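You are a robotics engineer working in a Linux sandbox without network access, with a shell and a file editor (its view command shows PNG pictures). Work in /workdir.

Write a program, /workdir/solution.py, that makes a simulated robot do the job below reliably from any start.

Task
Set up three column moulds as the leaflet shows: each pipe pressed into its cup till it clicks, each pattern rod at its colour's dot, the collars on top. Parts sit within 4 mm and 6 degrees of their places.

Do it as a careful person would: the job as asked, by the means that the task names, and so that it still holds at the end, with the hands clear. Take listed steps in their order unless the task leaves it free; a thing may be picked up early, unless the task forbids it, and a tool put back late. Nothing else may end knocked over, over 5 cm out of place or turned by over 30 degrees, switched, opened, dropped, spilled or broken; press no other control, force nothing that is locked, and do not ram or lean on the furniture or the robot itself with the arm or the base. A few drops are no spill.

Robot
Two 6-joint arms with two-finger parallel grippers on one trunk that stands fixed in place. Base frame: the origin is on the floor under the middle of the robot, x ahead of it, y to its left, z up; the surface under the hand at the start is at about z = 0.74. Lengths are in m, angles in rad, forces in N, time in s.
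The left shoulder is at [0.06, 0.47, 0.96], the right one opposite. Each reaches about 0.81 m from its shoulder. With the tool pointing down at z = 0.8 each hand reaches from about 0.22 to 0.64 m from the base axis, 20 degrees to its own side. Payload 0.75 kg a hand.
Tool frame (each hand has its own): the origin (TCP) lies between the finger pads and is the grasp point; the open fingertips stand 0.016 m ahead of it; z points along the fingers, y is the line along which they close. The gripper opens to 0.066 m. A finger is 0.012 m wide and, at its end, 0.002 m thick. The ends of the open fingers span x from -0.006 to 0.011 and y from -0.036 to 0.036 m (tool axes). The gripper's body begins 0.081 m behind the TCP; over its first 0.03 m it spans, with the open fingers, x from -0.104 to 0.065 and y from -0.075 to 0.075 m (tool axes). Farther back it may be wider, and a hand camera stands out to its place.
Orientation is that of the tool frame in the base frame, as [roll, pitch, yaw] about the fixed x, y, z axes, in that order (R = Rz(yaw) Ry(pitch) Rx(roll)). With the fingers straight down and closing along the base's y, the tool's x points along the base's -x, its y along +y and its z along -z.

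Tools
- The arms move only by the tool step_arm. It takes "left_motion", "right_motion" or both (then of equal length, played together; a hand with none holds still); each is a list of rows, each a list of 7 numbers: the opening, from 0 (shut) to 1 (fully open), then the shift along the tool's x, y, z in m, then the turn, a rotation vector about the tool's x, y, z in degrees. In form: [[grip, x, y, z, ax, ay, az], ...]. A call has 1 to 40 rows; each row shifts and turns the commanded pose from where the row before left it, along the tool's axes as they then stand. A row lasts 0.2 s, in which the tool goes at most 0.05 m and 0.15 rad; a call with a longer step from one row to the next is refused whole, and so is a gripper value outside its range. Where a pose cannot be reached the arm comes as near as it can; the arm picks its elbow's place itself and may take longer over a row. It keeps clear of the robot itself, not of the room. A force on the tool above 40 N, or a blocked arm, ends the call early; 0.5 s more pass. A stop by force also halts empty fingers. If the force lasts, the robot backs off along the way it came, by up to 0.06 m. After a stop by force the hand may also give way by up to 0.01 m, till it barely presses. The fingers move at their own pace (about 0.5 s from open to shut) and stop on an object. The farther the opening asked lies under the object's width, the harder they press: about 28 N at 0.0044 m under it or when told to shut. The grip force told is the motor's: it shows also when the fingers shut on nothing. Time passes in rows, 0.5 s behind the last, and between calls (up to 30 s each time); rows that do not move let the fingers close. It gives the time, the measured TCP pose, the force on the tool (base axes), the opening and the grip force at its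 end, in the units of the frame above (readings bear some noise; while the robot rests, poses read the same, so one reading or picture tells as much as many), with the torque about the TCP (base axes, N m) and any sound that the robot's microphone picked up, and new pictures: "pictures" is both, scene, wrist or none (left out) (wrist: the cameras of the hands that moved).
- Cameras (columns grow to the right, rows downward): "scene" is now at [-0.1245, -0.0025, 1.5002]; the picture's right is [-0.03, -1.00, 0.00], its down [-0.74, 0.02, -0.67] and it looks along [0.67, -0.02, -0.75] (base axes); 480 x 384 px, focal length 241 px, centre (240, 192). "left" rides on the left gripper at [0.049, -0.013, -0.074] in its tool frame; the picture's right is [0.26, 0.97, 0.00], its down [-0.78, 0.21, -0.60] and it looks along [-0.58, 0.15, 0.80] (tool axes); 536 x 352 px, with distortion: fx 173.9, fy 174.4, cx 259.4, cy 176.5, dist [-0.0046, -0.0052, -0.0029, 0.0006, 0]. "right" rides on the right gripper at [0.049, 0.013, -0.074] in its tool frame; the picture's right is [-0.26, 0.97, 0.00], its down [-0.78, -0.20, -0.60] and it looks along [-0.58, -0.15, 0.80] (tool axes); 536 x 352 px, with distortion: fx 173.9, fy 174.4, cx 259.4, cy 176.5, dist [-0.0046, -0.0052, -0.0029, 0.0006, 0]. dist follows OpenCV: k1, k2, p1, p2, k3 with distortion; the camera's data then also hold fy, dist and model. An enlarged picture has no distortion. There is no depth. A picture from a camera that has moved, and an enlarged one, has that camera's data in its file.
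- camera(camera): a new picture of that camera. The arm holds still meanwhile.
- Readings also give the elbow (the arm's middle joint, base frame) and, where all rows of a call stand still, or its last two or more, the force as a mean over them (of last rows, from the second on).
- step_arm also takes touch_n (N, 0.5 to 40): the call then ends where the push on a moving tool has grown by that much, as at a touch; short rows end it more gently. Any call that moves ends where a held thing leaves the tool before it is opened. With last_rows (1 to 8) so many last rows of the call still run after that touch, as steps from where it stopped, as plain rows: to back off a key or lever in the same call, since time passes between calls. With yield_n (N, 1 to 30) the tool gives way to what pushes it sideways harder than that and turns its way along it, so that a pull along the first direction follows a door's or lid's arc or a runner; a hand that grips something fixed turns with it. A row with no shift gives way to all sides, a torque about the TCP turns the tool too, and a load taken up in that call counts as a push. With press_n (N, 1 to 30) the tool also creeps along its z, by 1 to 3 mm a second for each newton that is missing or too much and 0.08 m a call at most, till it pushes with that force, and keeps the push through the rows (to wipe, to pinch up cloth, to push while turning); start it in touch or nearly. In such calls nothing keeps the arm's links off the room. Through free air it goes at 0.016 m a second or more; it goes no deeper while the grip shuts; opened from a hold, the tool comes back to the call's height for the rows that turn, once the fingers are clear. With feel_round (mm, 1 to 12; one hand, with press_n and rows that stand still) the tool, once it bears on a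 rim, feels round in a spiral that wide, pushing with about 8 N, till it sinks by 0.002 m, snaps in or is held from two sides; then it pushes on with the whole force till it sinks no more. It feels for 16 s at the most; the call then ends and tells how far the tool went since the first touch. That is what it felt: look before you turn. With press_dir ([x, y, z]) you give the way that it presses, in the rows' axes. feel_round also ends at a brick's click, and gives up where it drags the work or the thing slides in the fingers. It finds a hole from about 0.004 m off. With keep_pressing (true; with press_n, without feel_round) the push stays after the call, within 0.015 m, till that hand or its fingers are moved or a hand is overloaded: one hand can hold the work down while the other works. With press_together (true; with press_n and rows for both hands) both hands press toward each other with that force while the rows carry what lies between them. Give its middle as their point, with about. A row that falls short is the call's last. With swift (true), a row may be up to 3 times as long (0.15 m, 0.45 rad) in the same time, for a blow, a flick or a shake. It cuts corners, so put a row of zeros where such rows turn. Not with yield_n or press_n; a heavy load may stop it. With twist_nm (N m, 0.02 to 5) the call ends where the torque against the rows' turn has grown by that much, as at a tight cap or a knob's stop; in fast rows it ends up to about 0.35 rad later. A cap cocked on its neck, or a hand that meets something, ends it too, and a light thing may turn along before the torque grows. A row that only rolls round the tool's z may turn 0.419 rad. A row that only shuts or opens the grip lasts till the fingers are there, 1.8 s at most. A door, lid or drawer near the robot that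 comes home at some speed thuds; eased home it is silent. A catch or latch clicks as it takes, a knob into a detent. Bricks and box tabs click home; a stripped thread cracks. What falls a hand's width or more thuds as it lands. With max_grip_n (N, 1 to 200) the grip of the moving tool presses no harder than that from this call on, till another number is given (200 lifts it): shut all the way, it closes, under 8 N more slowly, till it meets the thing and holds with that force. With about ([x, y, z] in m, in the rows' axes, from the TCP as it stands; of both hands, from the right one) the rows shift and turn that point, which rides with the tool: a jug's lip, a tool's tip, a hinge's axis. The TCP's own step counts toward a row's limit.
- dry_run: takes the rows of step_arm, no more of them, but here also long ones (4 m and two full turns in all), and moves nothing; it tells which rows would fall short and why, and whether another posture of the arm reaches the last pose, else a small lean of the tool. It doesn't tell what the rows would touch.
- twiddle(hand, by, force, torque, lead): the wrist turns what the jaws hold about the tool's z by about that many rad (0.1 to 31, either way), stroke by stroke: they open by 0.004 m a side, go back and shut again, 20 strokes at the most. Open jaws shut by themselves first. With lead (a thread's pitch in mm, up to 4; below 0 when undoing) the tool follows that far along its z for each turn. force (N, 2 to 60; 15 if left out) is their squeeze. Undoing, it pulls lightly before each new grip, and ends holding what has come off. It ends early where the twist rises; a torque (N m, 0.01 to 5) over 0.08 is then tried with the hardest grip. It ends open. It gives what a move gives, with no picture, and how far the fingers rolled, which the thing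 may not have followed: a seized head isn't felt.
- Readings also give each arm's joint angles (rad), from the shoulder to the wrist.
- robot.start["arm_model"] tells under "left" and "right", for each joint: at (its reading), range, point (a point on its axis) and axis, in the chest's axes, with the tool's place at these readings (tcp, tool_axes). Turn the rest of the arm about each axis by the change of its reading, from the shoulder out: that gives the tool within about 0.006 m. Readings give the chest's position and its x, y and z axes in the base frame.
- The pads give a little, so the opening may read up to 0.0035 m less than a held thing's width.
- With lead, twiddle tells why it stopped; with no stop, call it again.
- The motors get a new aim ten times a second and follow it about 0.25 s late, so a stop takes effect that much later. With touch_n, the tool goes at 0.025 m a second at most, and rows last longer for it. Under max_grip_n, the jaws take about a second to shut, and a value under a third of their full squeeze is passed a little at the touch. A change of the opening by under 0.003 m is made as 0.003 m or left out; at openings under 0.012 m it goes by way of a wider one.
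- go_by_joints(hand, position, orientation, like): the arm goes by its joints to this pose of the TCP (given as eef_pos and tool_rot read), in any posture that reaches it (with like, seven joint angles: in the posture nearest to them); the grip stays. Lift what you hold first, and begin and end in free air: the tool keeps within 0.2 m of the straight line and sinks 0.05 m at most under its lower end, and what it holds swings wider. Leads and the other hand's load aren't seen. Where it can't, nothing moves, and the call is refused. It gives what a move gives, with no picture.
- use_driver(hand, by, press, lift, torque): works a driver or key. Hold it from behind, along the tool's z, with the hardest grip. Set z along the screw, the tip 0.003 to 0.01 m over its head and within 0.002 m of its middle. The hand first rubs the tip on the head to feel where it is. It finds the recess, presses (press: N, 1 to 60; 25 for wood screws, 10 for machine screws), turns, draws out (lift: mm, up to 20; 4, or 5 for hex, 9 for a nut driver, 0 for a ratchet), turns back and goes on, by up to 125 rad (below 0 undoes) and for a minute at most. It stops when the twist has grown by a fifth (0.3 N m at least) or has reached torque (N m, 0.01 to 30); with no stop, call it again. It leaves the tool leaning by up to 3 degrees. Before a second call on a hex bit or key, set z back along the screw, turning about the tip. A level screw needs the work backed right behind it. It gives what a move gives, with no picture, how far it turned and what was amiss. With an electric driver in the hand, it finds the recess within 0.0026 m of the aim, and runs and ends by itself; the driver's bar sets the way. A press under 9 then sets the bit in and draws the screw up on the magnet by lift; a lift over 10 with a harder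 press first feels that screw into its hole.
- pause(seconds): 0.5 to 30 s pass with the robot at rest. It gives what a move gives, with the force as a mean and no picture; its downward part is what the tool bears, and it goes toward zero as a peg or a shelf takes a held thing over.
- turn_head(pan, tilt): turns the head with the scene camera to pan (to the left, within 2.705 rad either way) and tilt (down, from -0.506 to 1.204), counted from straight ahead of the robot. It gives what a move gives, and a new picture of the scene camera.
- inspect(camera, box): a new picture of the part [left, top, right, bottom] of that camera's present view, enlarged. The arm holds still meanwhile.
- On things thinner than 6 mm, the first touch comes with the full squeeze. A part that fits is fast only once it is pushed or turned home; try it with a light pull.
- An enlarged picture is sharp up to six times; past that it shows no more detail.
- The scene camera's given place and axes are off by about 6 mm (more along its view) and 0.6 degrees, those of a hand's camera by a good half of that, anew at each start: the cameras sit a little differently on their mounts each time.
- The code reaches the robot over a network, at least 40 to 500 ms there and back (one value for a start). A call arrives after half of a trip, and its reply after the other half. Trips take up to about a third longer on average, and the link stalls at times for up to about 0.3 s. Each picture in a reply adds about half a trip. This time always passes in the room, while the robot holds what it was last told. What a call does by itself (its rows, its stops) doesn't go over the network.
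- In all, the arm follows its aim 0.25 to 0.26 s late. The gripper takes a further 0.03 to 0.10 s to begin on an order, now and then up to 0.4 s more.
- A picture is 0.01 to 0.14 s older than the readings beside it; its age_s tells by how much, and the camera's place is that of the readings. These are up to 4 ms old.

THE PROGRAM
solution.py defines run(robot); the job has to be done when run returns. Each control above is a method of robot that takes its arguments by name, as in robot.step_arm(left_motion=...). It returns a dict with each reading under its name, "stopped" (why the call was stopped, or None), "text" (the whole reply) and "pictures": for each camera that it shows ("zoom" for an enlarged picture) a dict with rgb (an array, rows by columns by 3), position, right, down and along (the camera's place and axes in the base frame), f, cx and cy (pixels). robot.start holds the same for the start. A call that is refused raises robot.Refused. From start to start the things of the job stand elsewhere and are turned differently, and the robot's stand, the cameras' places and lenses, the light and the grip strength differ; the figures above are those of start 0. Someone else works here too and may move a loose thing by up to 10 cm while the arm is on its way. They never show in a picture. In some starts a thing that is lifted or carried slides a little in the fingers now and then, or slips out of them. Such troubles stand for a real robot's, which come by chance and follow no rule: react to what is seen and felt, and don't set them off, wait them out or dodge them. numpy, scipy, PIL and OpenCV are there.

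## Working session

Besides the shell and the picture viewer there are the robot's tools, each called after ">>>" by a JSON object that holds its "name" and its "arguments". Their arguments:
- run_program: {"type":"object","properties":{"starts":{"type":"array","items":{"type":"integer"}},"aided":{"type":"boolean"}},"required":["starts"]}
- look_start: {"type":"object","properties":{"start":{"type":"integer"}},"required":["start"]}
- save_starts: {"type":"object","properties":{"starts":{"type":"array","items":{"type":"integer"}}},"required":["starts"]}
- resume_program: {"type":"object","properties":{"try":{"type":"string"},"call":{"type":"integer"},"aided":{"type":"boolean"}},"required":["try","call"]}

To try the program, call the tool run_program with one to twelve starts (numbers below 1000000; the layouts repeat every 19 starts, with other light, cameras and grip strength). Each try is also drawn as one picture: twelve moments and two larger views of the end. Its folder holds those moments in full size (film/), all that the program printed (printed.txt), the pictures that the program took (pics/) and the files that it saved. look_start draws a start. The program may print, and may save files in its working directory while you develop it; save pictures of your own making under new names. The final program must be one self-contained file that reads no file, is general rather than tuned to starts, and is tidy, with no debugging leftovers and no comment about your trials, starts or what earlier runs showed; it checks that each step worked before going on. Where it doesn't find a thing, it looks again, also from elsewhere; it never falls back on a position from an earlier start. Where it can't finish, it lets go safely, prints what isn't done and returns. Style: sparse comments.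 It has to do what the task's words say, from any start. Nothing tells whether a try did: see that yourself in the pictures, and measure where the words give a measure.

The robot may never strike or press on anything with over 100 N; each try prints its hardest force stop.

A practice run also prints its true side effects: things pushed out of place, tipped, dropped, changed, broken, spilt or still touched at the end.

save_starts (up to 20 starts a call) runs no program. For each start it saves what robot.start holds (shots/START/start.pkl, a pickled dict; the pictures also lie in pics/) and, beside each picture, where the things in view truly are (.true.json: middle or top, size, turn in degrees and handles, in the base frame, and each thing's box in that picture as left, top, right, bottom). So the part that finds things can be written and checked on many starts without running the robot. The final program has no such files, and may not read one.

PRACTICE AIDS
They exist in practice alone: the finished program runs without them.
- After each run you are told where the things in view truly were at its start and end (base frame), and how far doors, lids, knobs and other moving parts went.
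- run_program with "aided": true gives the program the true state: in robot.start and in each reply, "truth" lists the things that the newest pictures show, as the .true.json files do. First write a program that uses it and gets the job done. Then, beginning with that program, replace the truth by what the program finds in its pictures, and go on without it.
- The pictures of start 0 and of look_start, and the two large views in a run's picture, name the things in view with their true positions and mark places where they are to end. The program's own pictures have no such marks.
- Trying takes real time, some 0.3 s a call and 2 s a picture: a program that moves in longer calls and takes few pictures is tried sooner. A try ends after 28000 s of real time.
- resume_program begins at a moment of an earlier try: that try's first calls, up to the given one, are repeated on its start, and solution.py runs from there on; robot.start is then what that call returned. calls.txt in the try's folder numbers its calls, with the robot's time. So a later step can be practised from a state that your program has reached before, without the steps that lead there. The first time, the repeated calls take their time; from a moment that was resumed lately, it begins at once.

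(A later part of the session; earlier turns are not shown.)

```bash
cd /workdir && cat src/a_geometry.py src/b_shapes.py src/c_belief.py
```

```text
"""Sets up three column moulds: cups into the board, pipes into the cups, rods by colour, collars on top."""
from collections import Counter
from contextlib import suppress
from functools import lru_cache, partial
from itertools import permutations, product

import cv2
import numpy as np
from numpy.linalg import inv, norm
from scipy.spatial import ConvexHull, cKDTree
from scipy.spatial.transform import Rotation

MM, DEG = 1e-3, np.pi / 180
TABLE, UP = 0.74, np.array([0.0, 0.0, 1.0])


class Setback(Exception):
    """A step did not work out and has to be planned anew."""


# ---------------------------------------------------------------- geometry

def turn(axis, by):
    i, j = (axis + 1) % 3, (axis + 2) % 3
    T = np.zeros(np.shape(by) + (4, 4))
    T[..., axis, axis] = T[..., 3, 3] = 1
    T[..., i, i] = T[..., j, j] = np.cos(by)
    T[..., j, i] = np.sin(by)
    T[..., i, j] = -np.sin(by)
    return T


def shift(x=0.0, y=0.0, z=0.0):
    T = np.eye(4)
    T[:3, 3] = x, y, z
    return T


def twist(d):
    T = shift(*d[:3])
    T[:3, :3] = Rotation.from_rotvec(d[3:]).as_matrix()
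    return T


def untwist(T):
    return np.r_[T[:3, 3], Rotation.from_matrix(T[:3, :3]).as_rotvec()]


def cross(a, b):
    return a[..., [1, 2, 0]] * b[..., [2, 0, 1]] - a[..., [2, 0, 1]] * b[..., [1, 2, 0]]


def adjoint(T):
    A = np.zeros((6, 6))
    A[:3, :3] = A[3:, 3:] = T[:3, :3]
    A[:3, 3:] = cross(T[:3, 3], T[:3, :3].T).T
    return A


def carry(T, points):
    return points @ T[:3, :3].T + T[:3, 3]


def unit(v):
    return v / (norm(v, axis=-1, keepdims=True) + 1e-12)


def angle(a, b):
    return np.arctan2(norm(cross(a, b)), a @ b)


@lru_cache(None)
def circle(count):
    a = (np.arange(count) + 0.5) * 2 * np.pi / count
    return np.c_[np.cos(a), np.sin(a), 0 * a]


class Solid:
    """A convex body, given by its corners."""

    def __init__(self, corners):
        self.corners = np.array(corners, float)
        self.hull = ConvexHull(self.corners)
        self.planes = np.unique(self.hull.equations.round(7), axis=0)

    def outline(self, eye):
        front = self.hull.equations @ [*eye, 1] > 0
        faces, sides = np.nonzero(front[:, None] & ~front[self.hull.neighbors])
        return [self.corners[np.delete(self.hull.simplices[face], side)] for face, side in zip(faces, sides)]

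    def distance(self, points):
        return (self.planes[:, :3] @ points.T + self.planes[:, 3:]).max(0)

    def hides(self, eye, points, margin):
        near = self.planes[:, :3] @ eye[:, None] + self.planes[:, 3:] - margin
        far = self.planes[:, :3] @ points.T + self.planes[:, 3:] - margin
        crossing = near / np.where(near == far, 1e-12, near - far)
        enter = np.where(near > 0, np.where(far > 0, 2, crossing), 0).max(0)
        leave = np.where((near <= 0) & (far > 0), crossing, 1).min(0)
        return enter < leave


def loft(*sections):
    """A solid through rectangles (z, x range, y range) in mm."""
    return Solid([(x * MM, y * MM, z * MM) for z, xs, ys in sections for x in xs for y in ys])


def block(xs, ys, zs):
    return loft(*[(z, xs, ys) for z in zs])


def drum(radius, low, high):
    return Solid(np.vstack([circle(16) * radius * 1.01 + [0, 0, z] for z in (low, high)]))


# ---------------------------------------------------------------- kinematics

AXES = (2, 1, 1, 2, 1, 2)
OFFSETS = ((0, 0, 0), (0, 0, 0), (0.0596, 0, 0.3), (0, 0, 0.3), (0, 0, 0), (0, 0, 0))
UPPER_ARM, FOREARM, HAND = np.hypot(0.0596, 0.3), 0.3, 0.2
KINK = np.arctan2(0.0596, 0.3)
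LOW = np.array([-2.0, -1.5, 0.375, -2.9, 0.25, -2.95])
HIGH = np.array([2.0, 1.19, 2.75, 2.9, 2.1, 2.95])


def links(q):
    """The frames of the six joints and the tool, seen from the shoulder."""
    frames = [np.eye(4)]
    for axis, offset, by in zip(AXES, OFFSETS, q):
        frames.append(frames[-1] @ shift(*offset) @ turn(axis, by))
    return np.array(frames[1:] + [frames[-1] @ shift(z=HAND)])


def joint_motions(frames, point):
    """What each joint does to a point that rides with the tool: 6 x 6, shift over turn."""
    axes = frames[np.arange(6), :3, AXES]
    return np.vstack([cross(axes, point - frames[:6, :3, 3]).T, axes.T])


def solve_joints(T):
    """Joint angles, elbow up, for tool poses seen from the shoulder; out of reach the elbow is past its limit."""
    wrist = T[..., :3, 3] - HAND * T[..., :3, 2]
    out, up = np.hypot(wrist[..., 0], wrist[..., 1]), wrist[..., 2]
    bend = np.arccos(np.clip((out ** 2 + up ** 2 - UPPER_ARM ** 2 - FOREARM ** 2) / (2 * UPPER_ARM * FOREARM), -1, 0.985))
    pan = np.arctan2(wrist[..., 1], wrist[..., 0])
    lean = np.arctan2(out, up) - np.arctan2(FOREARM * np.sin(bend), UPPER_ARM + FOREARM * np.cos(bend))
    M = turn(1, -lean - bend) @ turn(2, -pan) @ T
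    return np.stack([pan, lean - KINK, bend + KINK, np.arctan2(M[..., 1, 2], M[..., 0, 2]),
                     np.arccos(np.clip(M[..., 2, 2], -1, 1)), np.arctan2(M[..., 2, 1], -M[..., 2, 0])], -1)


def weight_torques(frames):
    elbow, wrist, tool = frames[2, :3, 3], frames[3, :3, 3], frames[6]
    masses = ((0.55 * elbow, 0.8, 2), (0.55 * wrist + 0.45 * elbow, 0.75, 3),
              (wrist + 0.09 * tool[:3, 2] - 0.012 * tool[:3, 0], 0.75, 6))
    return sum(-9.81 * mass * joint_motions(frames, at)[2] * (np.arange(6) < joints) for at, mass, joints in masses)
# ---------------------------------------------------------------- shapes

TINTS = {"dark": (-.58, -.58, -.58), "white": (.4, .5, .77), "teal": (-.81, .5, .31), "wood": (.71, 0, -.71),
         "red": (.81, -.41, -.41), "blue": (-.62, -.15, .77), "yellow": (.5, .3, -.81)}
COLOURS = ("red", "blue", "yellow")
BOARD_HALF, BOARD_TOP = np.array([53, 135]) * MM, 18.5 * MM
SLOTS = np.array([(8, 88), (8, 0), (8, -88)]) * MM
DOTS = np.array([(-39, 88), (-39, 0), (-39, -88)]) * MM


def curve(points, tangents, inside, tint, main=True):
    """Rows of point, tangent, a point on the tinted side, tint, whether it is a sure edge, and the worth of a reversed one."""
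    rows = np.empty((len(points), 14))
    rows[:, :3], rows[:, 3:6], rows[:, 6:] = points, tangents, (*inside, *TINTS[tint], main, 0)
    return rows


@lru_cache(None)
def ring(radius, centre, count, tint, main=True, inside=None):
    e = circle(count)
    return curve(radius * e + centre, e[:, [1, 0, 2]] * [-1, 1, 0], centre if inside is None else inside, tint, main)


def segment(a, b, count, inside, tint, main=True):
    a, b = np.array(a), np.array(b)
    return curve(a + np.outer((np.arange(count) + 0.5) / max(count, 1), b - a), unit(b - a), inside, tint, main)


def flanks(eye, radius, low, high, count, tint, main=True):
    away = np.hypot(*eye[:2])
    if away <= radius:
        return []
    angles = np.arctan2(eye[1], eye[0]) + np.array([1, -1]) * np.arccos(radius / away)
    return [segment((x, y, low), (x, y, high), count, (0, 0, (low + high) / 2), tint, main)
            for x, y in zip(radius * np.cos(angles), radius * np.sin(angles))]


def dome(eye, radius, z, count, tint):
    centre = z * UP
    sight = unit(centre - eye)
    along = unit(UP - sight * sight[2])
    across, a = cross(sight, along), ((np.arange(count) + 0.5) / count - 0.5)[:, None] * np.pi
    return curve(centre + radius * (np.cos(a) * along + np.sin(a) * across), np.cos(a) * across - np.sin(a) * along, centre, tint)


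def cylinder(eye, radius, low, high, count, tint):
    curves = flanks(eye, radius, low, high, max(2, int(count * (high - low) / (6.3 * radius))), tint)
    front = circle(count) @ eye > radius
    for z, open_to_view in ((low, eye[2] < low), (high, eye[2] > high)):
        curves.append(ring(radius, (0, 0, z), count, tint, inside=(0, 0, (low + high) / 2))[front != open_to_view])
    return curves


def cup_edges(eye):
    lip = ring(26.7 * MM, (0, 0, 21.8 * MM), 56, "dark")[(circle(56) @ eye > 26 * MM + 0.12 * eye[2]) & (eye[2] > 0.04)]
    return cylinder(eye, 28.9 * MM, 0, 21.8 * MM, 64, "dark") + [lip]


def pipe_edges(eye):
    outline, bores = np.vstack(cylinder(eye, 25 * MM, 0, 0.1, 56, "white")), []
    # in the hand's shadow the white wall may be darker than what lies behind it
    outline[:, 13] = 0.6
    for z, open_to_view in ((0, eye[2] < 0), (0.1, eye[2] > 0.1)):
        if open_to_view:
            outline[outline[:, 2] == z, 13] = 0
            bores.append(ring(22 * MM, (0, 0, z), 40, "dark", False))
    return [outline] + bores


def collar_edges(eye):
    drums = cylinder(eye, 29 * MM, 9.8 * MM, 28 * MM, 64, "teal"), cylinder(eye, 21.3 * MM, 0.8 * MM, 9.8 * MM, 48, "teal")
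    outline = [rows[~other.hides(eye, 2 * rows[:, :3] - eye, 0)] for rows, other in zip(map(np.vstack, drums), COLLAR.solids)]
    near, far = (9 * MM, 0) if eye[2] > 0 else (0, 9 * MM)
    hole = ring(9.8 * MM, (0, 0, near), 32, "teal") * np.where(np.isin(range(14), (9, 10, 11)), -1, 1)
    far_end, funnel = [norm(eye[:2] + (hole[:, :2] - eye[:2]) * (z - eye[2]) / (near - eye[2]), axis=1) for z in (far, 28 * MM)]
    return outline + [hole[(far_end < 9.8 * MM) & (funnel < 26 * MM)]]


def rod_edges(eye, colour):
    shaft = np.vstack([np.zeros((0, 14))] + flanks(eye, 1.9 * MM, 25 * MM, 108 * MM, 10, "white", False))
    shaft[:, 13] = 1
    knob = cylinder(eye, 6.8 * MM, 115 * MM, 133.3 * MM, 28, colour)[:-1] + [dome(eye, 7 * MM, 133.3 * MM, 16, colour)]
    return cylinder(eye, 20.9 * MM, 0, 3.8 * MM, 48, colour) + [shaft] + knob


def board_edges(eye, colours):
    curves = [ring(8.9 * MM, (*dot, BOARD_TOP), 24, colour) for dot, colour in zip(DOTS, colours)]
    corners = BOARD_HALF * [(1, 1), (-1, 1), (-1, -1), (1, -1)]
    for a, b in zip(corners, np.roll(corners, 1, 0)):
        middle, count = (a + b) / 2, int(norm(a - b) / 0.004)
        facing = (eye[:2] - middle) @ unit(middle) / norm(eye - [*middle, 0])
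        if facing > 0.25:
            curves.append(segment((*a, 0), (*b, 0), count // 2, (0, 0, BOARD_TOP), "wood"))
            curves.append(segment((*a, BOARD_TOP), (*b, BOARD_TOP), count // 2, (0, 0, BOARD_TOP), "white", False))
        else:
            curves.append(segment((*a, BOARD_TOP), (*b, BOARD_TOP), count if facing < 0 else 0, (0, 0, BOARD_TOP), "wood"))
    return curves


def finger_edges(eye, opening):
    rows = []
    for side, solid in FINGERS[:2]:
        move = np.array([0, side * (opening - FULL_OPENING) / 2, 0])
        rows += [segment(a + move, b + move, int(norm(a - b) / 0.0015), solid.corners.mean(0) + move, "dark")
                 for a, b in solid.outline(eye - move)]
    return [part[part[:, 2] > -0.022] for part in rows]


def skin(radius, low, high):
    rings = [circle(int(radius / 0.002) + 3) * radius + [0, 0, z] for z in np.linspace(low, high, int((high - low) / 0.012) + 2)]
    return np.vstack(rings + [(0, 0, low), (0, 0, high)])


class Shape:
    """What a kind of thing looks like, the room it takes, and the ways it can rest on the table or lean on something."""

    def __init__(self, name, tint, edges, solids, points, rests=(), leans=(), sections=()):
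        self.name, self.tint, self.edges, self.solids, self.points = name, tint, edges, solids, points
        self.rests, self.leans, self.sections = rests, list(leans), sections
        self.middle = (points.min(0) + points.max(0)) / 2
        self.size = np.ptp(points, axis=0).max() / 2
        self.end_over_end = shift(z=2 * self.middle[2]) @ turn(1, np.pi)

    def width(self, z):
        return next(2 * radius for radius, _, high in self.sections if z < high)


def round_shape(name, tint, edges, sections, rests, steepest=0):
    sections = np.array(sections) * MM
    points = np.vstack([skin(max(radius, 7 * MM), low, high) for radius, low, high in sections])

    def on_table(pitch, apart):
        T = turn(1, pitch * DEG) @ shift(z=-sections[:, 2].max() / 2)
        low = min(T[2, 2] * z + T[2, 3] - radius * abs(T[2, 0]) for radius, *ends in sections for z in ends)
        return [shift(z=TABLE - low) @ turn(2, a * DEG) @ T for a in np.arange(0, 360, apart / max(abs(T[2, 0]), 0.01))]

    return Shape(name, tint, edges, [drum(*section) for section in sections], points, [on_table(pitch, 12) for pitch in rests],
                 sum([on_table(pitch, 15) for pitch in range(15, steepest + 1, 15)], []), sections)


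def board_shape(colours=()):
    top = np.array(list(product(np.linspace(-1, 1, 10), np.linspace(-1, 1, 24), [1]))) * [*BOARD_HALF, BOARD_TOP]
    return Shape("board", "wood", lambda eye: board_edges(eye, colours), [Solid(np.vstack([top, top * [1, 1, 0]]))], top,
                 [[shift(z=TABLE) @ turn(2, a * DEG) for a in range(-24, 25, 4)]])


CUP = round_shape("cup", "dark", cup_edges, [(29, 0, 22)], [0, 90, 180], 90)
PIPE = round_shape("pipe", "white", pipe_edges, [(25, 0, 100)], [0, 90], 75)
COLLAR = round_shape("collar", "teal", collar_edges, [(21.5, 0, 10), (29, 10, 28)], [0, 90, 180], 165)
RODS = [round_shape("rod", colour, lambda eye, colour=colour: rod_edges(eye, colour),
                    [(21, 0, 4), (2, 4, 115), (7, 115, 140)], [0, 96]) for colour in COLOURS]

RECESS_SHADOW = drum(34 * MM, 10 * MM, 25 * MM)

FULL_OPENING = 0.066
FINGER = [((16, (-1.8, 8), (33, 35)), (-40, (-21.6, 19), (38.3, 60))),
          ((-40, (-21.6, 19), (38.3, 60)), (-48, (-24, 25), (39, 64)), (-58, (-25, 28), (40, 62)), (-75, (-18, 21), (41, 58)))]
FINGERS = [(side, loft(*[(z, xs, side * np.array(ys)) for z, xs, ys in piece])) for piece in FINGER for side in (1, -1)]
HAND_BODY = [block((-35, 28), (-75, 75), (-106, -75)), block((20, 66), (-22, 22), (-96, -72)),
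             block((-114, -35), (-22, 22), (-140, -92)), block((-37, 28), (-30, 30), (-215, -106))]
HAND_CORNERS = np.vstack([solid.corners for solid in HAND_BODY])
LINK_BODIES = [(3, block((-40, 40), (-40, 40), (-100, 30))), (2, block((-30, 30), (-30, 30), (-30, 200))),
               (1, loft((0, (-40, 40), (-40, 40)), (300, (-30, 90), (-35, 35))))]
PLATFORM_FRONT, PLATFORM_TOP = 0.18, 0.836
PLATFORM = Solid(list(product((0, PLATFORM_FRONT), (-0.56, 0.56), (TABLE, PLATFORM_TOP))))
PLATFORM_EDGE = np.linspace((PLATFORM_FRONT, -0.56, PLATFORM_TOP), (PLATFORM_FRONT, 0.56, PLATFORM_TOP), 120)


def finger_solids(tool, opening):
    return [(solid, tool @ shift(y=side * (opening - FULL_OPENING) / 2)) for side, solid in FINGERS]


def arm_solids(frames, opening):
    return (finger_solids(frames[6], opening) + [(solid, frames[6]) for solid in HAND_BODY]
            + [(solid, frames[joint]) for joint, solid in LINK_BODIES])
# ---------------------------------------------------------------- one Kalman filter over all poses

def spread(millimetres, degrees, about=np.eye(4)):
    """Covariance of a twist whose errors are independent in the frame `about`."""
    A = adjoint(about) * np.r_[np.ones(3) * millimetres * MM, np.ones(3) * degrees * DEG]
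    return A @ A.T


class Belief:
    def __init__(self):
        self.cov = np.zeros((0, 0))
        self.owners = []

    def claim(self, owner, cov):
        index = slice(len(self.cov), len(self.cov) + len(cov))
        self.cov = np.pad(self.cov, (0, len(cov)))
        self.cov[index, index] = cov
        self.owners.append(owner)
        return index

    def transform(self, index, rows):
        self.cov[index] = rows @ self.cov
        self.cov[:, index] = self.cov @ rows.T

    def update(self, J, information, pull):
        gain = self.cov @ J.T @ inv(np.eye(len(J)) + information @ J @ self.cov @ J.T)
        self.cov -= gain @ information @ J @ self.cov
        self.cov = (self.cov + self.cov.T) / 2
        change = gain @ pull
        for owner in self.owners:
            owner.correct(change[owner.index])


class Frame:
    """An uncertain pose, relative to a parent frame or to the base."""

    def __init__(self, belief, parent, local, cov):
        self.belief, self.parent, self.local = belief, parent, local
        self.index = belief.claim(self, cov)

    @property
    def pose(self):
        return self.parent.pose @ self.local if self.parent else self.local

    def correct(self, change):
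        self.local = self.local @ twist(change)

    def jacobian(self):
        J = self.parent.jacobian() if self.parent else np.zeros((6, len(self.belief.cov)))
        J[:, self.index] += adjoint(self.pose)
        return J

    def jacobian_from(self, other):
        return adjoint(inv(self.pose)) @ (self.jacobian() - (other.jacobian() if other else 0))

    def loosen(self, cov):
        self.belief.cov[self.index, self.index] += cov

    def put(self, parent, local, cov):
        self.parent, self.local = parent, local
        self.belief.cov[self.index] = self.belief.cov[:, self.index] = 0
        self.loosen(cov)
```

```bash
cd /workdir && cat src/d_vision.py src/e_arm.py
```

```text
# ---------------------------------------------------------------- pictures

WORKSPACE = ((0.2, 0.84), (-0.76, 0.58))


def colour_mask(rgb, tint):
    """Pixels of a tint, in a picture scaled so that the table is (1, 1, 1)."""
    r, g, b = np.moveaxis(rgb, -1, 0)
    top, bottom = rgb.max(-1), rgb.min(-1)
    return {"dark": lambda: top < 0.55, "white": lambda: (bottom > 0.85) & (bottom > 0.8 * top) & (top > 1.05),
            "teal": lambda: (r < 0.7 * g) & (b < 1.1 * g) & (b > 0.6 * g), "wood": lambda: (b < 0.72 * r) & (g > 0.68 * r) & (r > 0.8),
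            "red": lambda: np.maximum(g, b) < 0.6 * r, "blue": lambda: (r < 0.65 * b) & (g < 0.85 * b),
            "yellow": lambda: (b < 0.45 * r) & (g > 0.65 * r), "table": lambda: (bottom > 0.82 * top) & (bottom > 0.5) & (top < 1.3)}[tint]()


def sample(image, uv, method=cv2.INTER_NEAREST):
    values = cv2.remap(image, uv.reshape(len(uv), -1, 2).astype(np.float32, copy=False), None, method)
    return values.reshape(uv.shape[:-1] + image.shape[2:])


def stitch(pictures):
    """One picture from enlarged parts of the same view."""
    f = pictures[0]["f"]
    corners = np.vstack([(np.array([(0, 0), p["rgb"].shape[1::-1]]) - [p["cx"], p["cy"]]) * f / p["f"] for p in pictures])
    low, size = corners.min(0), np.ptp(corners, axis=0).astype(int)
    rgb = np.zeros((size[1], size[0], 3), np.uint8)
    for p in pictures:
        move = (0.5 - np.array([p["cx"], p["cy"]])) * f / p["f"] - low - 0.5
        cv2.warpAffine(p["rgb"], np.c_[np.eye(2) * f / p["f"], move], tuple(size), rgb, cv2.INTER_CUBIC, cv2.BORDER_TRANSPARENT)
    return {"rgb": rgb, "f": f, "cx": -low[0], "cy": -low[1]}


class View:
    def __init__(self, picture, camera):
        self.rgb, self.camera = picture["rgb"].astype(np.float32), camera
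        self.size = np.array(self.rgb.shape[1::-1])
        self.focal = np.array([picture["f"], picture.get("fy", picture["f"])])
        self.centre = np.array([picture["cx"], picture["cy"]]) - 0.5
        self.dist = picture.get("dist")
        self.slopes = {}

    def pixels(self, points):
        x = points[..., :2] / np.maximum(points[..., 2:], 1e-3)
        if self.dist is not None:
            k1, k2, p1, p2 = self.dist[:4]
            r2 = np.minimum(x * x @ [[1], [1]], 4)
            x = x * (1 + k1 * r2 + k2 * r2 * r2 + x @ [[2 * p2], [2 * p1]]) + r2 * [p2, p1]
        return x * self.focal + self.centre

    def project(self, points):
        return self.pixels(carry(inv(self.camera.pose), points))

    def holds(self, uv):
        return ((uv >= 4) & (uv <= self.size - 5)).all(-1)

    def hidden(self, points, solids, margin=1.5 * MM):
        eye, hidden = self.camera.pose[:3, 3], np.zeros(len(points), bool)
        for solid, T in solids:
            back = inv(T)
            hidden |= solid.hides(carry(back, eye), carry(back, points), margin)
        return hidden

    def match(self, uv, edges, blur):
        """How well the picture's slopes agree with the edges, for many placings uv of them."""
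        if blur not in self.slopes:
            soft = cv2.GaussianBlur(self.rgb, (0, 0), blur) * blur / 8
            self.slopes[blur] = cv2.Sobel(soft, -1, 1, 0), cv2.Sobel(soft, -1, 0, 1)
        fall = sum(np.einsum("pec,ec->pe", sample(slope, uv), (-edges.tint * normal[:, None]).astype(np.float32))
                   for slope, normal in zip(self.slopes[blur], edges.normal.T))
        return 1.3 * (1 - 7 / (7 + np.maximum(fall, -edges.reverse * fall))).mean(1)

    def nearest_edges(self, edges, reach):
        """Offset along each normal to the best edge near by, and its contrast."""
        steps = np.arange(-reach - 1, reach + 1.1, 0.5)
        across = edges.normal[:, ::-1] * [1, -1]
        line = edges.uv + steps[:, None, None] * edges.normal
        profile = sum(sample(self.rgb, line + k * across, cv2.INTER_CUBIC) for k in (-1, 0, 1)) / 3
        fall = np.einsum("sec,ec->se", profile[:-2] - profile[2:], edges.tint)
        fall = np.maximum(fall, -edges.reverse * fall)
        steps, before, here, after = steps[2:-2], fall[:-2], fall[1:-1], fall[2:]
        peaks = np.where((here >= before) & (here > after), here, 0)
        best = (peaks * np.exp(-0.5 * (steps[:, None] / (reach + 0.5)) ** 2)).argmax(0), np.arange(len(edges.uv))
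        bend = np.minimum(before - 2 * here + after, -1e-6)[best]
        return steps[best[0]] + np.clip(0.25 * (before - after)[best] / bend, -0.5, 0.5), peaks[best]


class Edges:
    """The edges that a shape at a pose would show in a view."""

    def __init__(self, view, shape, pose, solids=None):
        self.relative = T = inv(view.camera.pose) @ pose
        eye = inv(T)[:3, 3]
        rows = np.vstack(shape.edges(eye))
        self.whole = rows[:, 12].sum()
        if solids is not None:
            rows = rows[view.holds(view.pixels(carry(T, rows[:, :3]))) & ~view.hidden(carry(pose, rows[:, :3]), solids)]
        self.points, self.inside, self.tint, self.main = rows[:, :3], rows[:, 6:9], rows[:, 9:12], rows[:, 12] > 0
        self.reverse = rows[:, 13].astype(np.float32) * (solids is not None)
        outward = unit(cross(self.points - eye, rows[:, 3:6]))
        outward *= np.sign(((self.points - self.inside) * outward).sum(1))[:, None]
        seen, flat = carry(T, self.points), outward @ T[:2, :3].T
        self.uv, self.normal = view.pixels(seen), unit(flat)
        self.scale = view.focal[0] / (np.maximum(seen[:, 2], 1e-3) * (norm(flat, axis=1) + 1e-9))
        self.motion = self.scale[:, None] * np.c_[outward, cross(self.points, outward)]

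    def placings(self, view, twists, amounts):
        """The edges' pixels, to first order, for each row of amounts of the twists."""
        steps = twists[:, None, :3] + cross(twists[:, None, 3:], self.points)
        flow = (view.pixels(carry(self.relative, self.points + 1e-3 * steps)) - self.uv) * 1e3
        basis = np.vstack([flow.reshape(len(twists), -1), self.uv.ravel()]).astype(np.float32)
        return (np.c_[amounts, np.ones(len(amounts))].astype(np.float32) @ basis).reshape(len(amounts), -1, 2)


class Fit:
    """A shape fitted to a view, starting from a pose with the covariance `cov`."""

    def __init__(self, view, shape, pose, cov, solids):
        self.quality = self.share = 0
        edges = Edges(view, shape, pose, solids)
        if edges.main.sum() < 12:
            return
        change = self.coarse(view, edges, cov)
        for reach in (4, 3, 2, 2):
            edges = Edges(view, shape, pose @ twist(change), solids)
            if edges.main.sum() < 12:
                return
            offset, contrast = view.nearest_edges(edges, reach)
            wanted, miss = offset + edges.motion @ change, offset
            for width in (1, 0.6, 0.4):
                weight = np.clip(contrast / 5 - 0.6, 0, 1) / (1 + (miss / (width * reach * 0.7)) ** 2) ** 2 / 0.5 ** 2
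                self.information, self.pull = (edges.motion.T * weight) @ edges.motion, (edges.motion.T * weight) @ wanted
                change = cov @ np.linalg.solve(np.eye(6) + self.information @ cov, self.pull)
                miss = wanted - edges.motion @ change
        found = (contrast > 4) & (np.abs(miss) < np.clip(0.6 * MM * edges.scale, 0.8, 1.5))
        self.quality, self.share = found[edges.main].mean(), edges.main.sum() / edges.whole
        self.pose, self.change, self.edges, self.found, self.miss = pose @ twist(change), change, edges, found, miss
        self.temper(view, shape)
        scaled = np.linalg.solve(np.eye(6) + self.information @ cov, self.pull)
        self.surprise = np.sqrt(max(scaled @ cov @ scaled, 0))

    @staticmethod
    def coarse(view, edges, cov):
        values, vectors = np.linalg.eigh(cov)
        root = vectors * np.sqrt(np.maximum(values, 0))
        _, sizes, modes = np.linalg.svd(edges.motion @ root / np.sqrt(len(edges.uv)), full_matrices=False)
        blur = 1.5 if sizes[0] < 5 else 3
        counts = np.minimum(np.round(3 * sizes[:3] / blur), (12, 10, 4)).astype(int)
        grid = np.array(list(product(*[np.linspace(-3, 3, 2 * n + 1) if n else [0] for n in counts])))
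        twists = modes[:3] @ root.T
        score = view.match(edges.placings(view, twists, grid), edges, blur)
        return grid[np.argmax(score - 0.012 * (grid ** 2).sum(1))] @ twists

    def temper(self, view, shape):
        """Allow for errors that do not average out along the edges."""
        sight = inv(self.pose) @ view.camera.pose[:, 3] - [*shape.middle, 1]
        distance = norm(sight)
        error = 0.1 * MM + 0.1 * distance / view.focal[0]
        floor = spread(error / MM, error / shape.size / DEG, shift(*shape.middle))
        floor[:3, :3] += np.outer(sight[:3], sight[:3]) * (error / shape.size) ** 2
        damping = inv(np.eye(6) + self.information @ floor)
        self.information, self.pull = damping @ self.information, damping @ self.pull


def candidates(view, shape, poses, mask, count=16):
    """The places on the table where the picture looks most like the shape in one of the poses."""
    step, side, found = 5 * MM, 20 if view.camera.pose[2, 3] > TABLE + 0.6 else 10, []
    tile = step * (np.array(list(product(range(side), range(side), [0]))) - [(side - 1) / 2, (side - 1) / 2, 0])
    for x, y in product(*[np.arange(low, high, side * step) + side * step / 2 for low, high in WORKSPACE]):
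        if sample(mask, view.project(tile * (1 + 12 / side) + [x, y, TABLE + 0.01])).sum() < 3:
            continue
        for pose in shift(x, y) @ np.array(poses):
            edges = Edges(view, shape, pose)
            probes = np.flatnonzero(edges.main)[::5]
            if len(probes) < 3:
                continue
            uv = edges.placings(view, np.c_[pose[:3, :3], np.zeros((3, 3))], tile)
            rim, band = uv[:, probes], (edges.normal * edges.scale[:, None] * 3.5 * MM)[probes].astype(np.float32)
            likely = (sample(mask, rim - band) > sample(mask, rim + band)).mean(1) > 0.3
            if likely.any():
                score = view.match(uv[likely], edges, 1.5 if np.median(edges.scale) * step < 3 else 3)
                found.append((score.max(), shift(*tile[likely][score.argmax()]) @ pose))
    chosen = []
    for score, pose in sorted(found, key=lambda entry: -entry[0]):
        if score > 0.3 and len(chosen) < count and all(
                norm(carry(pose - other, shape.middle)) > 0.025 or pose[:3, 2] @ other[:3, 2] < 0.8 for other in chosen):
            chosen.append(pose)
    return chosen


def fallen_rods(view, mask):
    """Poses of a rod whose disc, which touches the table, and whose knob are two patches of its colour."""
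    _, _, stats, centres = cv2.connectedComponentsWithStats(mask.astype(np.uint8))
    eye, poses = view.camera.pose[:3, 3], []
    rays = [view.camera.pose[:3, :3] @ [*(centres[i] - view.centre) / view.focal, 1]
            for i in 1 + np.argsort(-stats[1:, 4])[:10] if stats[i, 4] > 15]
    for pair, pitch in product(permutations(rays, 2), np.arange(5, 111, 5) * DEG):
        heights = TABLE + 21 * MM * np.sin(pitch) + np.array([2, 127]) * MM * np.cos(pitch)
        disc, knob = [eye + ray * (height - eye[2]) / ray[2] for ray, height in zip(pair, heights)]
        if abs(norm(knob - disc) - 0.125) < 0.006 and all(low < at < high for at, (low, high) in zip(disc, WORKSPACE)):
            poses.append(shift(*disc) @ turn(2, np.arctan2(*(knob - disc)[1::-1])) @ turn(1, pitch) @ shift(z=-2 * MM))
    return poses
# ---------------------------------------------------------------- an arm: where it truly is, and how to move it

def camera_pose(picture):
    T = shift(*picture["position"])
    T[:3, :3] = Rotation.from_matrix(np.array([picture["right"], picture["down"], picture["along"]]).T).as_matrix()
    return T


STIFFNESS = np.array([80, 220, 300, 30, 80, 15])
SLACK, COUNT = 4e-3, 1.53e-3
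PINCH = np.array([3, 0, 9]) * MM


def lag(q):
    """How far each joint sags past its command, and how far friction keeps it behind."""
    load = weight_torques(links(q))
    return (np.array([0, 0.8 + 2.75 * load[1], 8, 10 * load[3], 3.5, 0]) * 1e-3,
            np.array([4.7, 2.2 + 1.6 * abs(load[1]), 8, 2.3, 2.5, 4.4]) * 1e-3)


class Arm:
    def __init__(self, robot, belief, name):
        self.robot, self.belief, self.name = robot, belief, name
        self.side = 1 if name == "left" else -1
        self.shoulder = shift(0.06, 0.47 * self.side, 0.96)
        self.base = Frame(belief, None, self.shoulder, spread(4, 0.2))
        # joint reading errors: six lasting ones, and six that change with the posture
        self.errors = np.zeros(12)
        self.index = belief.claim(self, np.diag(np.repeat([1.2 * DEG, SLACK], 6) ** 2))
        self.q = self.joints_in(robot.start)
        self.opening, self.grip, self.held, self.held_at = robot.start[name + "_opening"], 1.0, None, 0
        self.aim, self.sense, self.trim = self.q, np.zeros(6), np.zeros(6)
        mount = inv(self.pose) @ camera_pose(robot.start["pictures"][name])
        self.camera = Frame(belief, self, mount, spread((2.2, 2.2, 3), 0.3))

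    def joints_in(self, reply):
        s = -self.side
        return np.delete(reply[self.name + "_joint angles"], 2) * [s, 1, 1, s, 1, s]

    def frames(self, q=None):
        return self.base.pose @ links((self.q if q is None else q) + self.errors[:6] + self.errors[6:])

    @property
    def pose(self):
        return self.frames()[6]

    def joints_for(self, T):
        return solve_joints(inv(self.base.pose) @ T) - self.errors[:6] - self.errors[6:]

    def correct(self, change):
        self.errors = self.errors + change

    def jacobian(self):
        J = self.base.jacobian()
        J[:, self.index] = np.tile(joint_motions(self.frames(), np.zeros(3)), 2)
        return J

    def take_readings(self, reply):
        q = self.joints_in(reply)
        kept = np.exp(-np.abs(q - self.q).max() / 0.5)
        passing = np.arange(self.index.start + 6, self.index.stop)
        self.belief.transform(passing, kept * np.eye(len(self.belief.cov))[passing])
        self.belief.cov[passing, passing] += (1 - kept ** 2) * SLACK ** 2 + COUNT ** 2 / 4
        self.errors[6:] *= kept
        self.q, self.opening = q, reply[self.name + "_opening"]

    def solids(self, q=None):
        return arm_solids(self.frames(q), self.opening)

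    def take_over(self):
        """Makes the robot's commanded pose a known one."""
        self.aim, self.sense, self.trim = self.q - lag(self.q)[0], np.zeros(6), np.zeros(6)
        T = self.shoulder @ links(self.aim)[6]
        angles = Rotation.from_matrix(T[:3, :3]).as_euler("xyz")
        with suppress(self.robot.Refused):
            self.take_readings(self.robot.go_by_joints(hand=self.name, position=T[:3, 3].tolist(), orientation=angles.tolist()))

    def send(self, aims):
        """Commands joint angles, a row each."""
        rows = []
        for aim in aims:
            while True:
                step = untwist(inv(links(self.aim)[6]) @ links(aim)[6])
                part = 1 / np.ceil(max(norm(step[:3]) / 0.046, norm(step[3:]) / 0.14, 1))
                reached = self.aim + part * (aim - self.aim)
                step = untwist(inv(links(self.aim)[6]) @ links(reached)[6])
                rows.append([self.grip, *step[:3].tolist(), *(step[3:] / DEG).tolist()])
                self.aim = reached
                if part == 1:
                    break
        rows.append([self.grip] + [0] * 6)
        for first in range(0, len(rows), 40):
            reply = self.robot.step_arm(**{self.name + "_motion": rows[first:first + 40]})
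            self.take_readings(reply)
            if self.held and any(sound in str(reply.get("heard")) for sound in ("snap", "click")):
                self.held.clicked = True
            if reply["stopped"]:
                self.take_over()
                raise Setback(str(reply["stopped"]).split(";")[0])
            if self.has_lost():
                self.take_over()
                raise Setback(f"a {self.held.shape.name} slipped out of the fingers")

    def has_lost(self):
        return self.held and self.opening < 0.5 * self.held_at

    def lead(self, q):
        """The command that brings the joints to q against their sag and friction."""
        sag, friction = lag(q)
        return q - sag + friction * self.sense + self.trim

    def follow(self, path, stride=0.035, free=True):
        """Goes through joint angles; in free air it learns from how far it falls short."""
        aims, q = [], self.q
        for target in path:
            step = target - q
            self.sense = np.where(np.abs(step) > 0.3 * COUNT, np.sign(step), self.sense)
            count = 1 + int(max(norm(links(target)[6, :3, 3] - links(q)[6, :3, 3]) / stride, np.abs(step).max() / (4 * stride)))
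            for k in range(1, count + 1):
                self.trim *= np.exp(-np.abs(step).max() / count / 0.4)
                aims.append(self.lead(q + step * k / count))
            q = target
        self.send(aims)
        if free:
            self.trim = np.clip(self.trim + 0.4 * (q - self.q), -0.012, 0.012)

    def glide(self, *poses, stride=0.012, free=True):
        """Moves the tool along straight lines."""
        path = []
        for start, end in zip((self.pose, *poses), poses):
            step = untwist(inv(start) @ end)
            count = 1 + int(norm(step[:3]) / 0.03)
            path += [self.joints_for(start @ twist(step * k / count)) for k in range(1, count + 1)]
        self.follow(np.clip(path, LOW - 0.02, HIGH + 0.02), stride, free)

    def press(self, force):
        """Bears straight down for a moment, through the give of the joints."""
        frames = links(self.q)
        give = joint_motions(frames, carry(frames[6], PINCH))[:3].T @ (-force * UP) / STIFFNESS
        self.send([self.lead(self.q) + part * give for part in (0.4, 0.7, 0.9, 1, 1, 1, 1, 0.4, 0)])

    def set_grip(self, opening):
        self.grip = float(np.clip(opening / FULL_OPENING, 0, 1))
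        self.send([self.aim] * 2)
```

```bash
cd /workdir && cat src/f_world.py
```

```text
# ---------------------------------------------------------------- the things on the table

def lying_spread(shape, pose, millimetres, degrees):
    """Covariance of a thing that rests on the table."""
    about = inv(pose) @ shift(*carry(pose, shape.middle))
    return spread((millimetres, millimetres, 0.15), (0.1, 0.1, degrees), about)


class Thing(Frame):
    def __init__(self, belief, shape):
        super().__init__(belief, None, np.eye(4), np.zeros((6, 6)))
        self.shape, self.slot = shape, None
        self.known = self.hunted = self.clicked = False
        self.moves = self.doubts = self.fittings = 0

    @property
    def middle(self):
        return carry(self.pose, self.shape.middle)

    def solids(self):
        return [(solid, self.pose) for solid in self.shape.solids]

    def lay(self, pose, cov):
        self.known, self.slot, self.doubts = True, None, 0
        self.put(None, pose, cov)

    def turn_over(self):
        self.local, self.slot = self.local @ self.shape.end_over_end, None
        self.belief.transform(self.index, adjoint(self.shape.end_over_end) @ np.eye(len(self.belief.cov))[self.index])

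    def lose(self):
        self.known, self.hunted, self.slot = False, False, None
        self.put(None, self.pose, 0)


class World:
    def __init__(self, robot):
        self.robot, self.belief = robot, Belief()
        self.head = Frame(self.belief, None, camera_pose(robot.start["pictures"]["scene"]), np.zeros((6, 6)))
        self.eye = Frame(self.belief, self.head, np.eye(4), spread((4, 4, 7), 0.4))
        self.arms = [Arm(robot, self.belief, name) for name in ("left", "right")]
        self.board = Thing(self.belief, board_shape())
        self.dots, self.clutter, self.ghosts = (), np.zeros((0, 3)), []
        self.parts = [Thing(self.belief, shape) for shape in RODS + 3 * [COLLAR] + 3 * [CUP] + 3 * [PIPE]]

    def things(self, but=()):
        return [thing for thing in [self.board] + self.parts if thing.known and thing not in but]

    def missing(self):
        return [thing for thing in [self.board] + self.parts if not thing.known]

    def seated(self, slot, name):
        return next((thing for thing in self.things() if thing.slot == slot and thing.shape.name == name), None)

    def seat(self, slot, shape):
        return self.board.pose @ shift(*SLOTS[slot], PARTS[shape.name].seat)

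    def slot_under(self, shape, pose):
        """The slot on whose axis a part stands, if any."""
        off = norm(SLOTS - carry(inv(self.board.pose) @ pose, shape.middle)[:2], axis=1)
        return int(off.argmin()) if self.board.known and off.min() < 0.012 and pose[2, 2] > 0.9 else None

    def sockets(self, slot, shape):
        """The things that a part in a slot sits in or on."""
        return [] if slot is None else [self.board] + [t for t in self.things() if t.slot == slot and t.shape.name != shape.name]

    def has_room(self, shape, pose, overlap, but=()):
        points = np.vstack([carry(pose, shape.points), carry(pose, shape.middle)])
        return all(solid.distance(carry(inv(T), points)).min() > -overlap for thing in self.things(but) for solid, T in thing.solids())

    def screens(self, view, but=()):
        """The solids that can hide something in a view."""
        solids = [(PLATFORM, np.eye(4))] + [solid for thing in self.things(but) for solid in thing.solids()]
        for arm in self.arms:
            own = view.camera is arm.camera
            solids += finger_solids(arm.pose, arm.opening) if own else arm.solids()
        return solids

    def fit_shape(self, view, shape, pose, cov, but=()):
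        screens = self.screens(view, but)
        if shape is CUP and self.board.known:
            screens += [(RECESS_SHADOW, self.board.pose @ shift(*slot)) for slot in SLOTS]
        return Fit(view, shape, pose, cov, screens)

    def fit_to(self, view, thing, slack=0):
        J = thing.jacobian_from(view.camera)
        return self.fit_shape(view, thing.shape, thing.pose, J @ self.belief.cov @ J.T + slack, [thing])

    def track(self, view, thing):
        """Corrects the estimate by a thing's edges. True: seen, False: not there, None: can't tell."""
        for again in (False, True):
            fit = self.fit_to(view, thing)
            if fit.share < 0.2 or np.median(fit.edges.scale) * thing.shape.size < 7:
                return None
            if fit.quality < 0.55 or fit.surprise > 5 or fit.share < 0.45 and (fit.quality < 0.7 or fit.surprise > 3.5):
                return False if fit.share > 0.5 and (fit.quality < 0.4 or fit.surprise > 2) else None
            before = self.belief.cov.copy()
            self.belief.update(thing.jacobian_from(view.camera), fit.information, fit.pull)
            if again or norm(fit.change[3:5]) < 1.5 * DEG:
                return True
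            self.belief.cov = before

    def follow_shift(self, view, thing, slacks):
        """Tracks a thing that may have shifted; a wider slack has to explain the picture clearly better."""
        best = -np.inf, slacks[0]
        for rank, slack in enumerate(slacks):
            fit = self.fit_to(view, thing, slack)
            if fit.share > 0.2 and (rank == 0 or fit.quality > 0.7):
                score = fit.quality - 0.1 * rank - 0.05 * max(fit.surprise - 2.5, 0)
                best = (score, slack) if score > best[0] else best
            if best[0] > 0.9 - 0.1 * rank:
                break
        thing.loosen(best[1])
        return self.track(view, thing)

    def check_mount(self, view, arm):
        shape = Shape("fingers", "dark", lambda eye: finger_edges(eye, arm.opening), [],
                      np.array([(0, -0.033, 0), (0, 0.033, 0.016)]))
        J = adjoint(inv(arm.pose)) @ (arm.jacobian() - arm.camera.jacobian())
        fit = Fit(view, shape, arm.pose, J @ self.belief.cov @ J.T, [])
        if fit.quality > 0.7:
            self.belief.update(J, fit.information, fit.pull)
        return fit.quality > 0.7

    def table_scaled(self, view):
        spots = np.array(list(product(np.arange(0.28, 0.66, 0.01), np.arange(-0.5, 0.3, 0.01), [TABLE])))
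        uv = view.project(spots)
        colours = sample(view.rgb, uv)[view.holds(uv) & ~view.hidden(spots, self.screens(view))]
        return cv2.blur(view.rgb, (3, 3)) / (np.median(colours, axis=0) if len(colours) else 100)

    def search(self, view, share=0.4):
        """Looks for all that is not known, first at rest on the table, then however it may have fallen."""
        rgb = self.table_scaled(view)
        for fallen in (False, True):
            for thing in self.missing():
                shape, found = thing.shape, []
                quality = 0.85 if not fallen else 0.78 if shape.tint == "white" else 0.68
                mask = self.unexplained(view, rgb, shape)
                for guess in self.guesses(view, mask, shape, fallen):
                    propped = self.is_propped(shape, guess)
                    pose, cov = self.placed(shape, guess, propped)
                    J = adjoint(inv(pose)) @ view.camera.jacobian()
                    fit = self.fit_shape(view, shape, pose, J @ self.belief.cov @ J.T + cov)
                    if fit.share > share and fit.quality > quality and self.is_credible(view, mask, shape, fit):
                        sockets = self.sockets(self.slot_under(shape, fit.pose), shape)
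                        score = fit.quality + 0.2 * fit.share - 0.02 * fit.surprise + 0.07 * abs(fit.pose[2, 2])
                        found += [(score, *self.placed(shape, pose, propped))
                                  for pose in self.with_room(view, shape, fit.pose, 0.02, sockets)]
                if found:
                    thing.lay(*max(found, key=lambda entry: entry[0])[1:])
                    thing.known = bool(self.track(view, thing))
                if self.board.known and not self.dots:
                    self.read_dots(view, rgb)

    def unexplained(self, view, rgb, shape):
        """Pixels of a shape's tint that do not belong to known things of that shape."""
        mask = colour_mask(rgb, shape.tint).astype(np.float32)
        for other in self.things():
            uv = view.project(carry(other.pose, shape.points))
            if other.shape is shape and view.holds(uv).any():
                cv2.fillConvexPoly(mask, cv2.convexHull(uv.astype(np.int32)), 0)
        return mask

    def with_room(self, view, shape, pose, farthest, but=()):
        """Yields the pose, brought just so much nearer along the line of sight that it has room, if there is one."""
        sight = unit(view.camera.pose[:3, 3] - carry(pose, shape.middle))
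        for by in np.arange(0, farthest, 0.004):
            if self.has_room(shape, shift(*sight * by) @ pose, 5 * MM, but):
                yield shift(*sight * by) @ pose
                return

    def guesses(self, view, mask, shape, fallen):
        # a cup's outline is the same either way up, so it counts as upright till it is seen from close by
        rests = shape.rests[:1] if shape is CUP else shape.rests
        spots = candidates(view, shape, sum(rests, shape.leans if fallen else []), mask)
        for spot in spots + (fallen_rods(view, mask) if fallen and shape in RODS else []):
            sight = view.camera.pose[:3, 3] - carry(spot, shape.middle)
            raised = shift(*sight / sight[2] * BOARD_TOP) @ spot
            if self.is_on_board(shape, raised) and self.has_room(shape, raised, 5 * MM):
                spot = raised
            yield from self.with_room(view, shape, spot, 0.15 if fallen else 0.004)
        for slot in range(3) if self.board.known else ():
            if not self.seated(slot, shape.name):
                yield self.seat(slot, shape)

    def resting(self, shape, pose):
        return shift(z=BOARD_TOP * self.is_on_board(shape, pose)) @ settled(shape, pose)

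    def is_propped(self, shape, pose):
        """Whether a thing is off its rest on the table or the board, with something near that can hold it so."""
        return np.abs(pose - self.resting(shape, pose))[2, 2:].max() > 4 * MM and (
            not self.has_room(shape, pose, -0.01) or cKDTree(self.clutter).query(carry(pose, shape.points))[0].min() < 0.015)

    def placed(self, shape, pose, propped):
        """A pose and its covariance."""
        if propped:
            return pose, spread(5, 6, shift(*shape.middle))
        return self.resting(shape, pose), lying_spread(shape, self.resting(shape, pose), 3, 4)

    def is_on_board(self, shape, pose):
        middle = carry(inv(self.board.pose) @ pose, shape.middle)[:2]
        return (np.abs(middle) < BOARD_HALF).all() and norm(SLOTS - middle, axis=1).min() > 0.015

    def is_credible(self, view, mask, shape, fit):
        edges, middle = fit.edges, carry(fit.pose, shape.middle)
        tinted = sample(mask, (edges.uv - edges.normal * edges.scale[:, None] * 2.5 * MM)[edges.main]).mean()
        sight = np.linspace(middle, view.camera.pose[:3, 3], 150)
        return (tinted > (0.6 if shape.tint not in ("white", "wood") else 0.35)
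                and (cKDTree(self.clutter).query(sight)[0].min() > 0.013 or fit.quality * fit.share > 0.95)
                and self.ghosts_at(middle) < 3)

    def ghosts_at(self, point):
        """How often a thing seemed to lie here and did not."""
        return sum(norm(point - ghost) < 0.012 for ghost in self.ghosts)

    def is_other_way_up(self, view, thing):
        """A collar tells by its outline, a cup by whether its end is evenly shaded or shows wall and floor."""
        if thing.shape is COLLAR:
            same, other = [self.fit_shape(view, COLLAR, pose, spread(3, 2, shift(*COLLAR.middle)), [thing]).quality
                           for pose in (thing.pose, thing.pose @ COLLAR.end_over_end)]
            return other > max(same + 0.1, 0.8)
        facing = unit(carry(inv(thing.pose), view.camera.pose[:3, 3]) - CUP.middle)[2]
        spots = np.vstack([circle(radius + 4) * radius for radius in (7, 13, 18, 23)])
        points = carry(thing.pose, (spots + 21.8 * (facing > 0) * UP) * MM)
        seen = view.holds(view.project(points)) & ~view.hidden(points, self.screens(view, [thing]))
        if abs(facing) < 0.45 or seen.mean() < 0.8:
            return False
        shade = np.log(sample(cv2.blur(view.rgb.mean(2), (3, 3)), view.project(points[seen])) + 1)
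        x, y = spots[seen, :2].T
        terms = np.c_[x ** 0, x, y, x * x, x * y, y * y]
        uneven = np.percentile(np.abs(shade - terms @ np.linalg.lstsq(terms, shade, rcond=None)[0]), 80)
        return uneven < 0.09 if facing > 0 else uneven > 0.14

    def read_dots(self, view, rgb):
        seen = sample(rgb, view.project(carry(self.board.pose, np.c_[DOTS, np.full(3, BOARD_TOP)])))
        self.dots = max(permutations(COLOURS), key=lambda order: (unit(seen) * [TINTS[colour] for colour in order]).sum())
        self.board.shape = board_shape(self.dots)

    def map_clutter(self, view):
        """Whatever else is not bare table: low in front, and a wall that leans back from where the leaflets stand."""
        xs, ys = np.arange(0.26, 0.9, 0.012), np.arange(-0.85, 0.65, 0.012)
        cells = np.array(list(product(xs, ys, [TABLE])))
        uv, rgb = view.project(cells), self.table_scaled(view)
        seen = view.holds(uv) & ~view.hidden(cells, self.screens(view), 10 * MM)
        bare = sample(colour_mask(rgb, "table").astype(np.float32), uv) > 0
        ahead = (cells[:, 0] > self.board.middle[0] + 0.08) & (np.abs(cells[:, 1] - self.board.middle[1]) < 0.1)
        covered = (seen & ~bare & ahead).reshape(len(xs), -1)
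        foot = np.median(xs[covered.argmax(0)][covered.any(0)]) if covered.any() else xs[-1]
        taken = (seen & ~bare).reshape(len(xs), -1).astype(np.uint8)
        taken = cv2.morphologyEx(taken, cv2.MORPH_OPEN, np.ones((2, 2), np.uint8)) > 0
        low = cells[(taken & (xs < foot + 0.03)[:, None]).ravel()] + [0, 0, 0.03]
        behind = taken & ((xs > foot) & (xs < foot + 0.13))[:, None]
        wall = np.c_[xs[behind.argmax(0)] - 0.012, ys, np.full(len(ys), TABLE)][behind.sum(0) > 2]
        self.clutter = np.vstack([low] + [wall + [0.45 * z, 0, z] for z in np.arange(0, 0.29, 0.02)])


def settled(shape, pose):
    """The pose at rest on the table that is nearest to an estimate."""
    rest = min((poses[0] for poses in shape.rests), key=lambda T: abs(T[2, 2] - pose[2, 2]))
    axis = 2 if abs(rest[2, 2]) < 0.7 else 0
    rest = turn(2, np.arctan2(pose[1, axis], pose[0, axis]) - np.arctan2(rest[1, axis], rest[0, axis])) @ rest
    return shift(*carry(pose - rest, shape.middle)[:2]) @ rest
```

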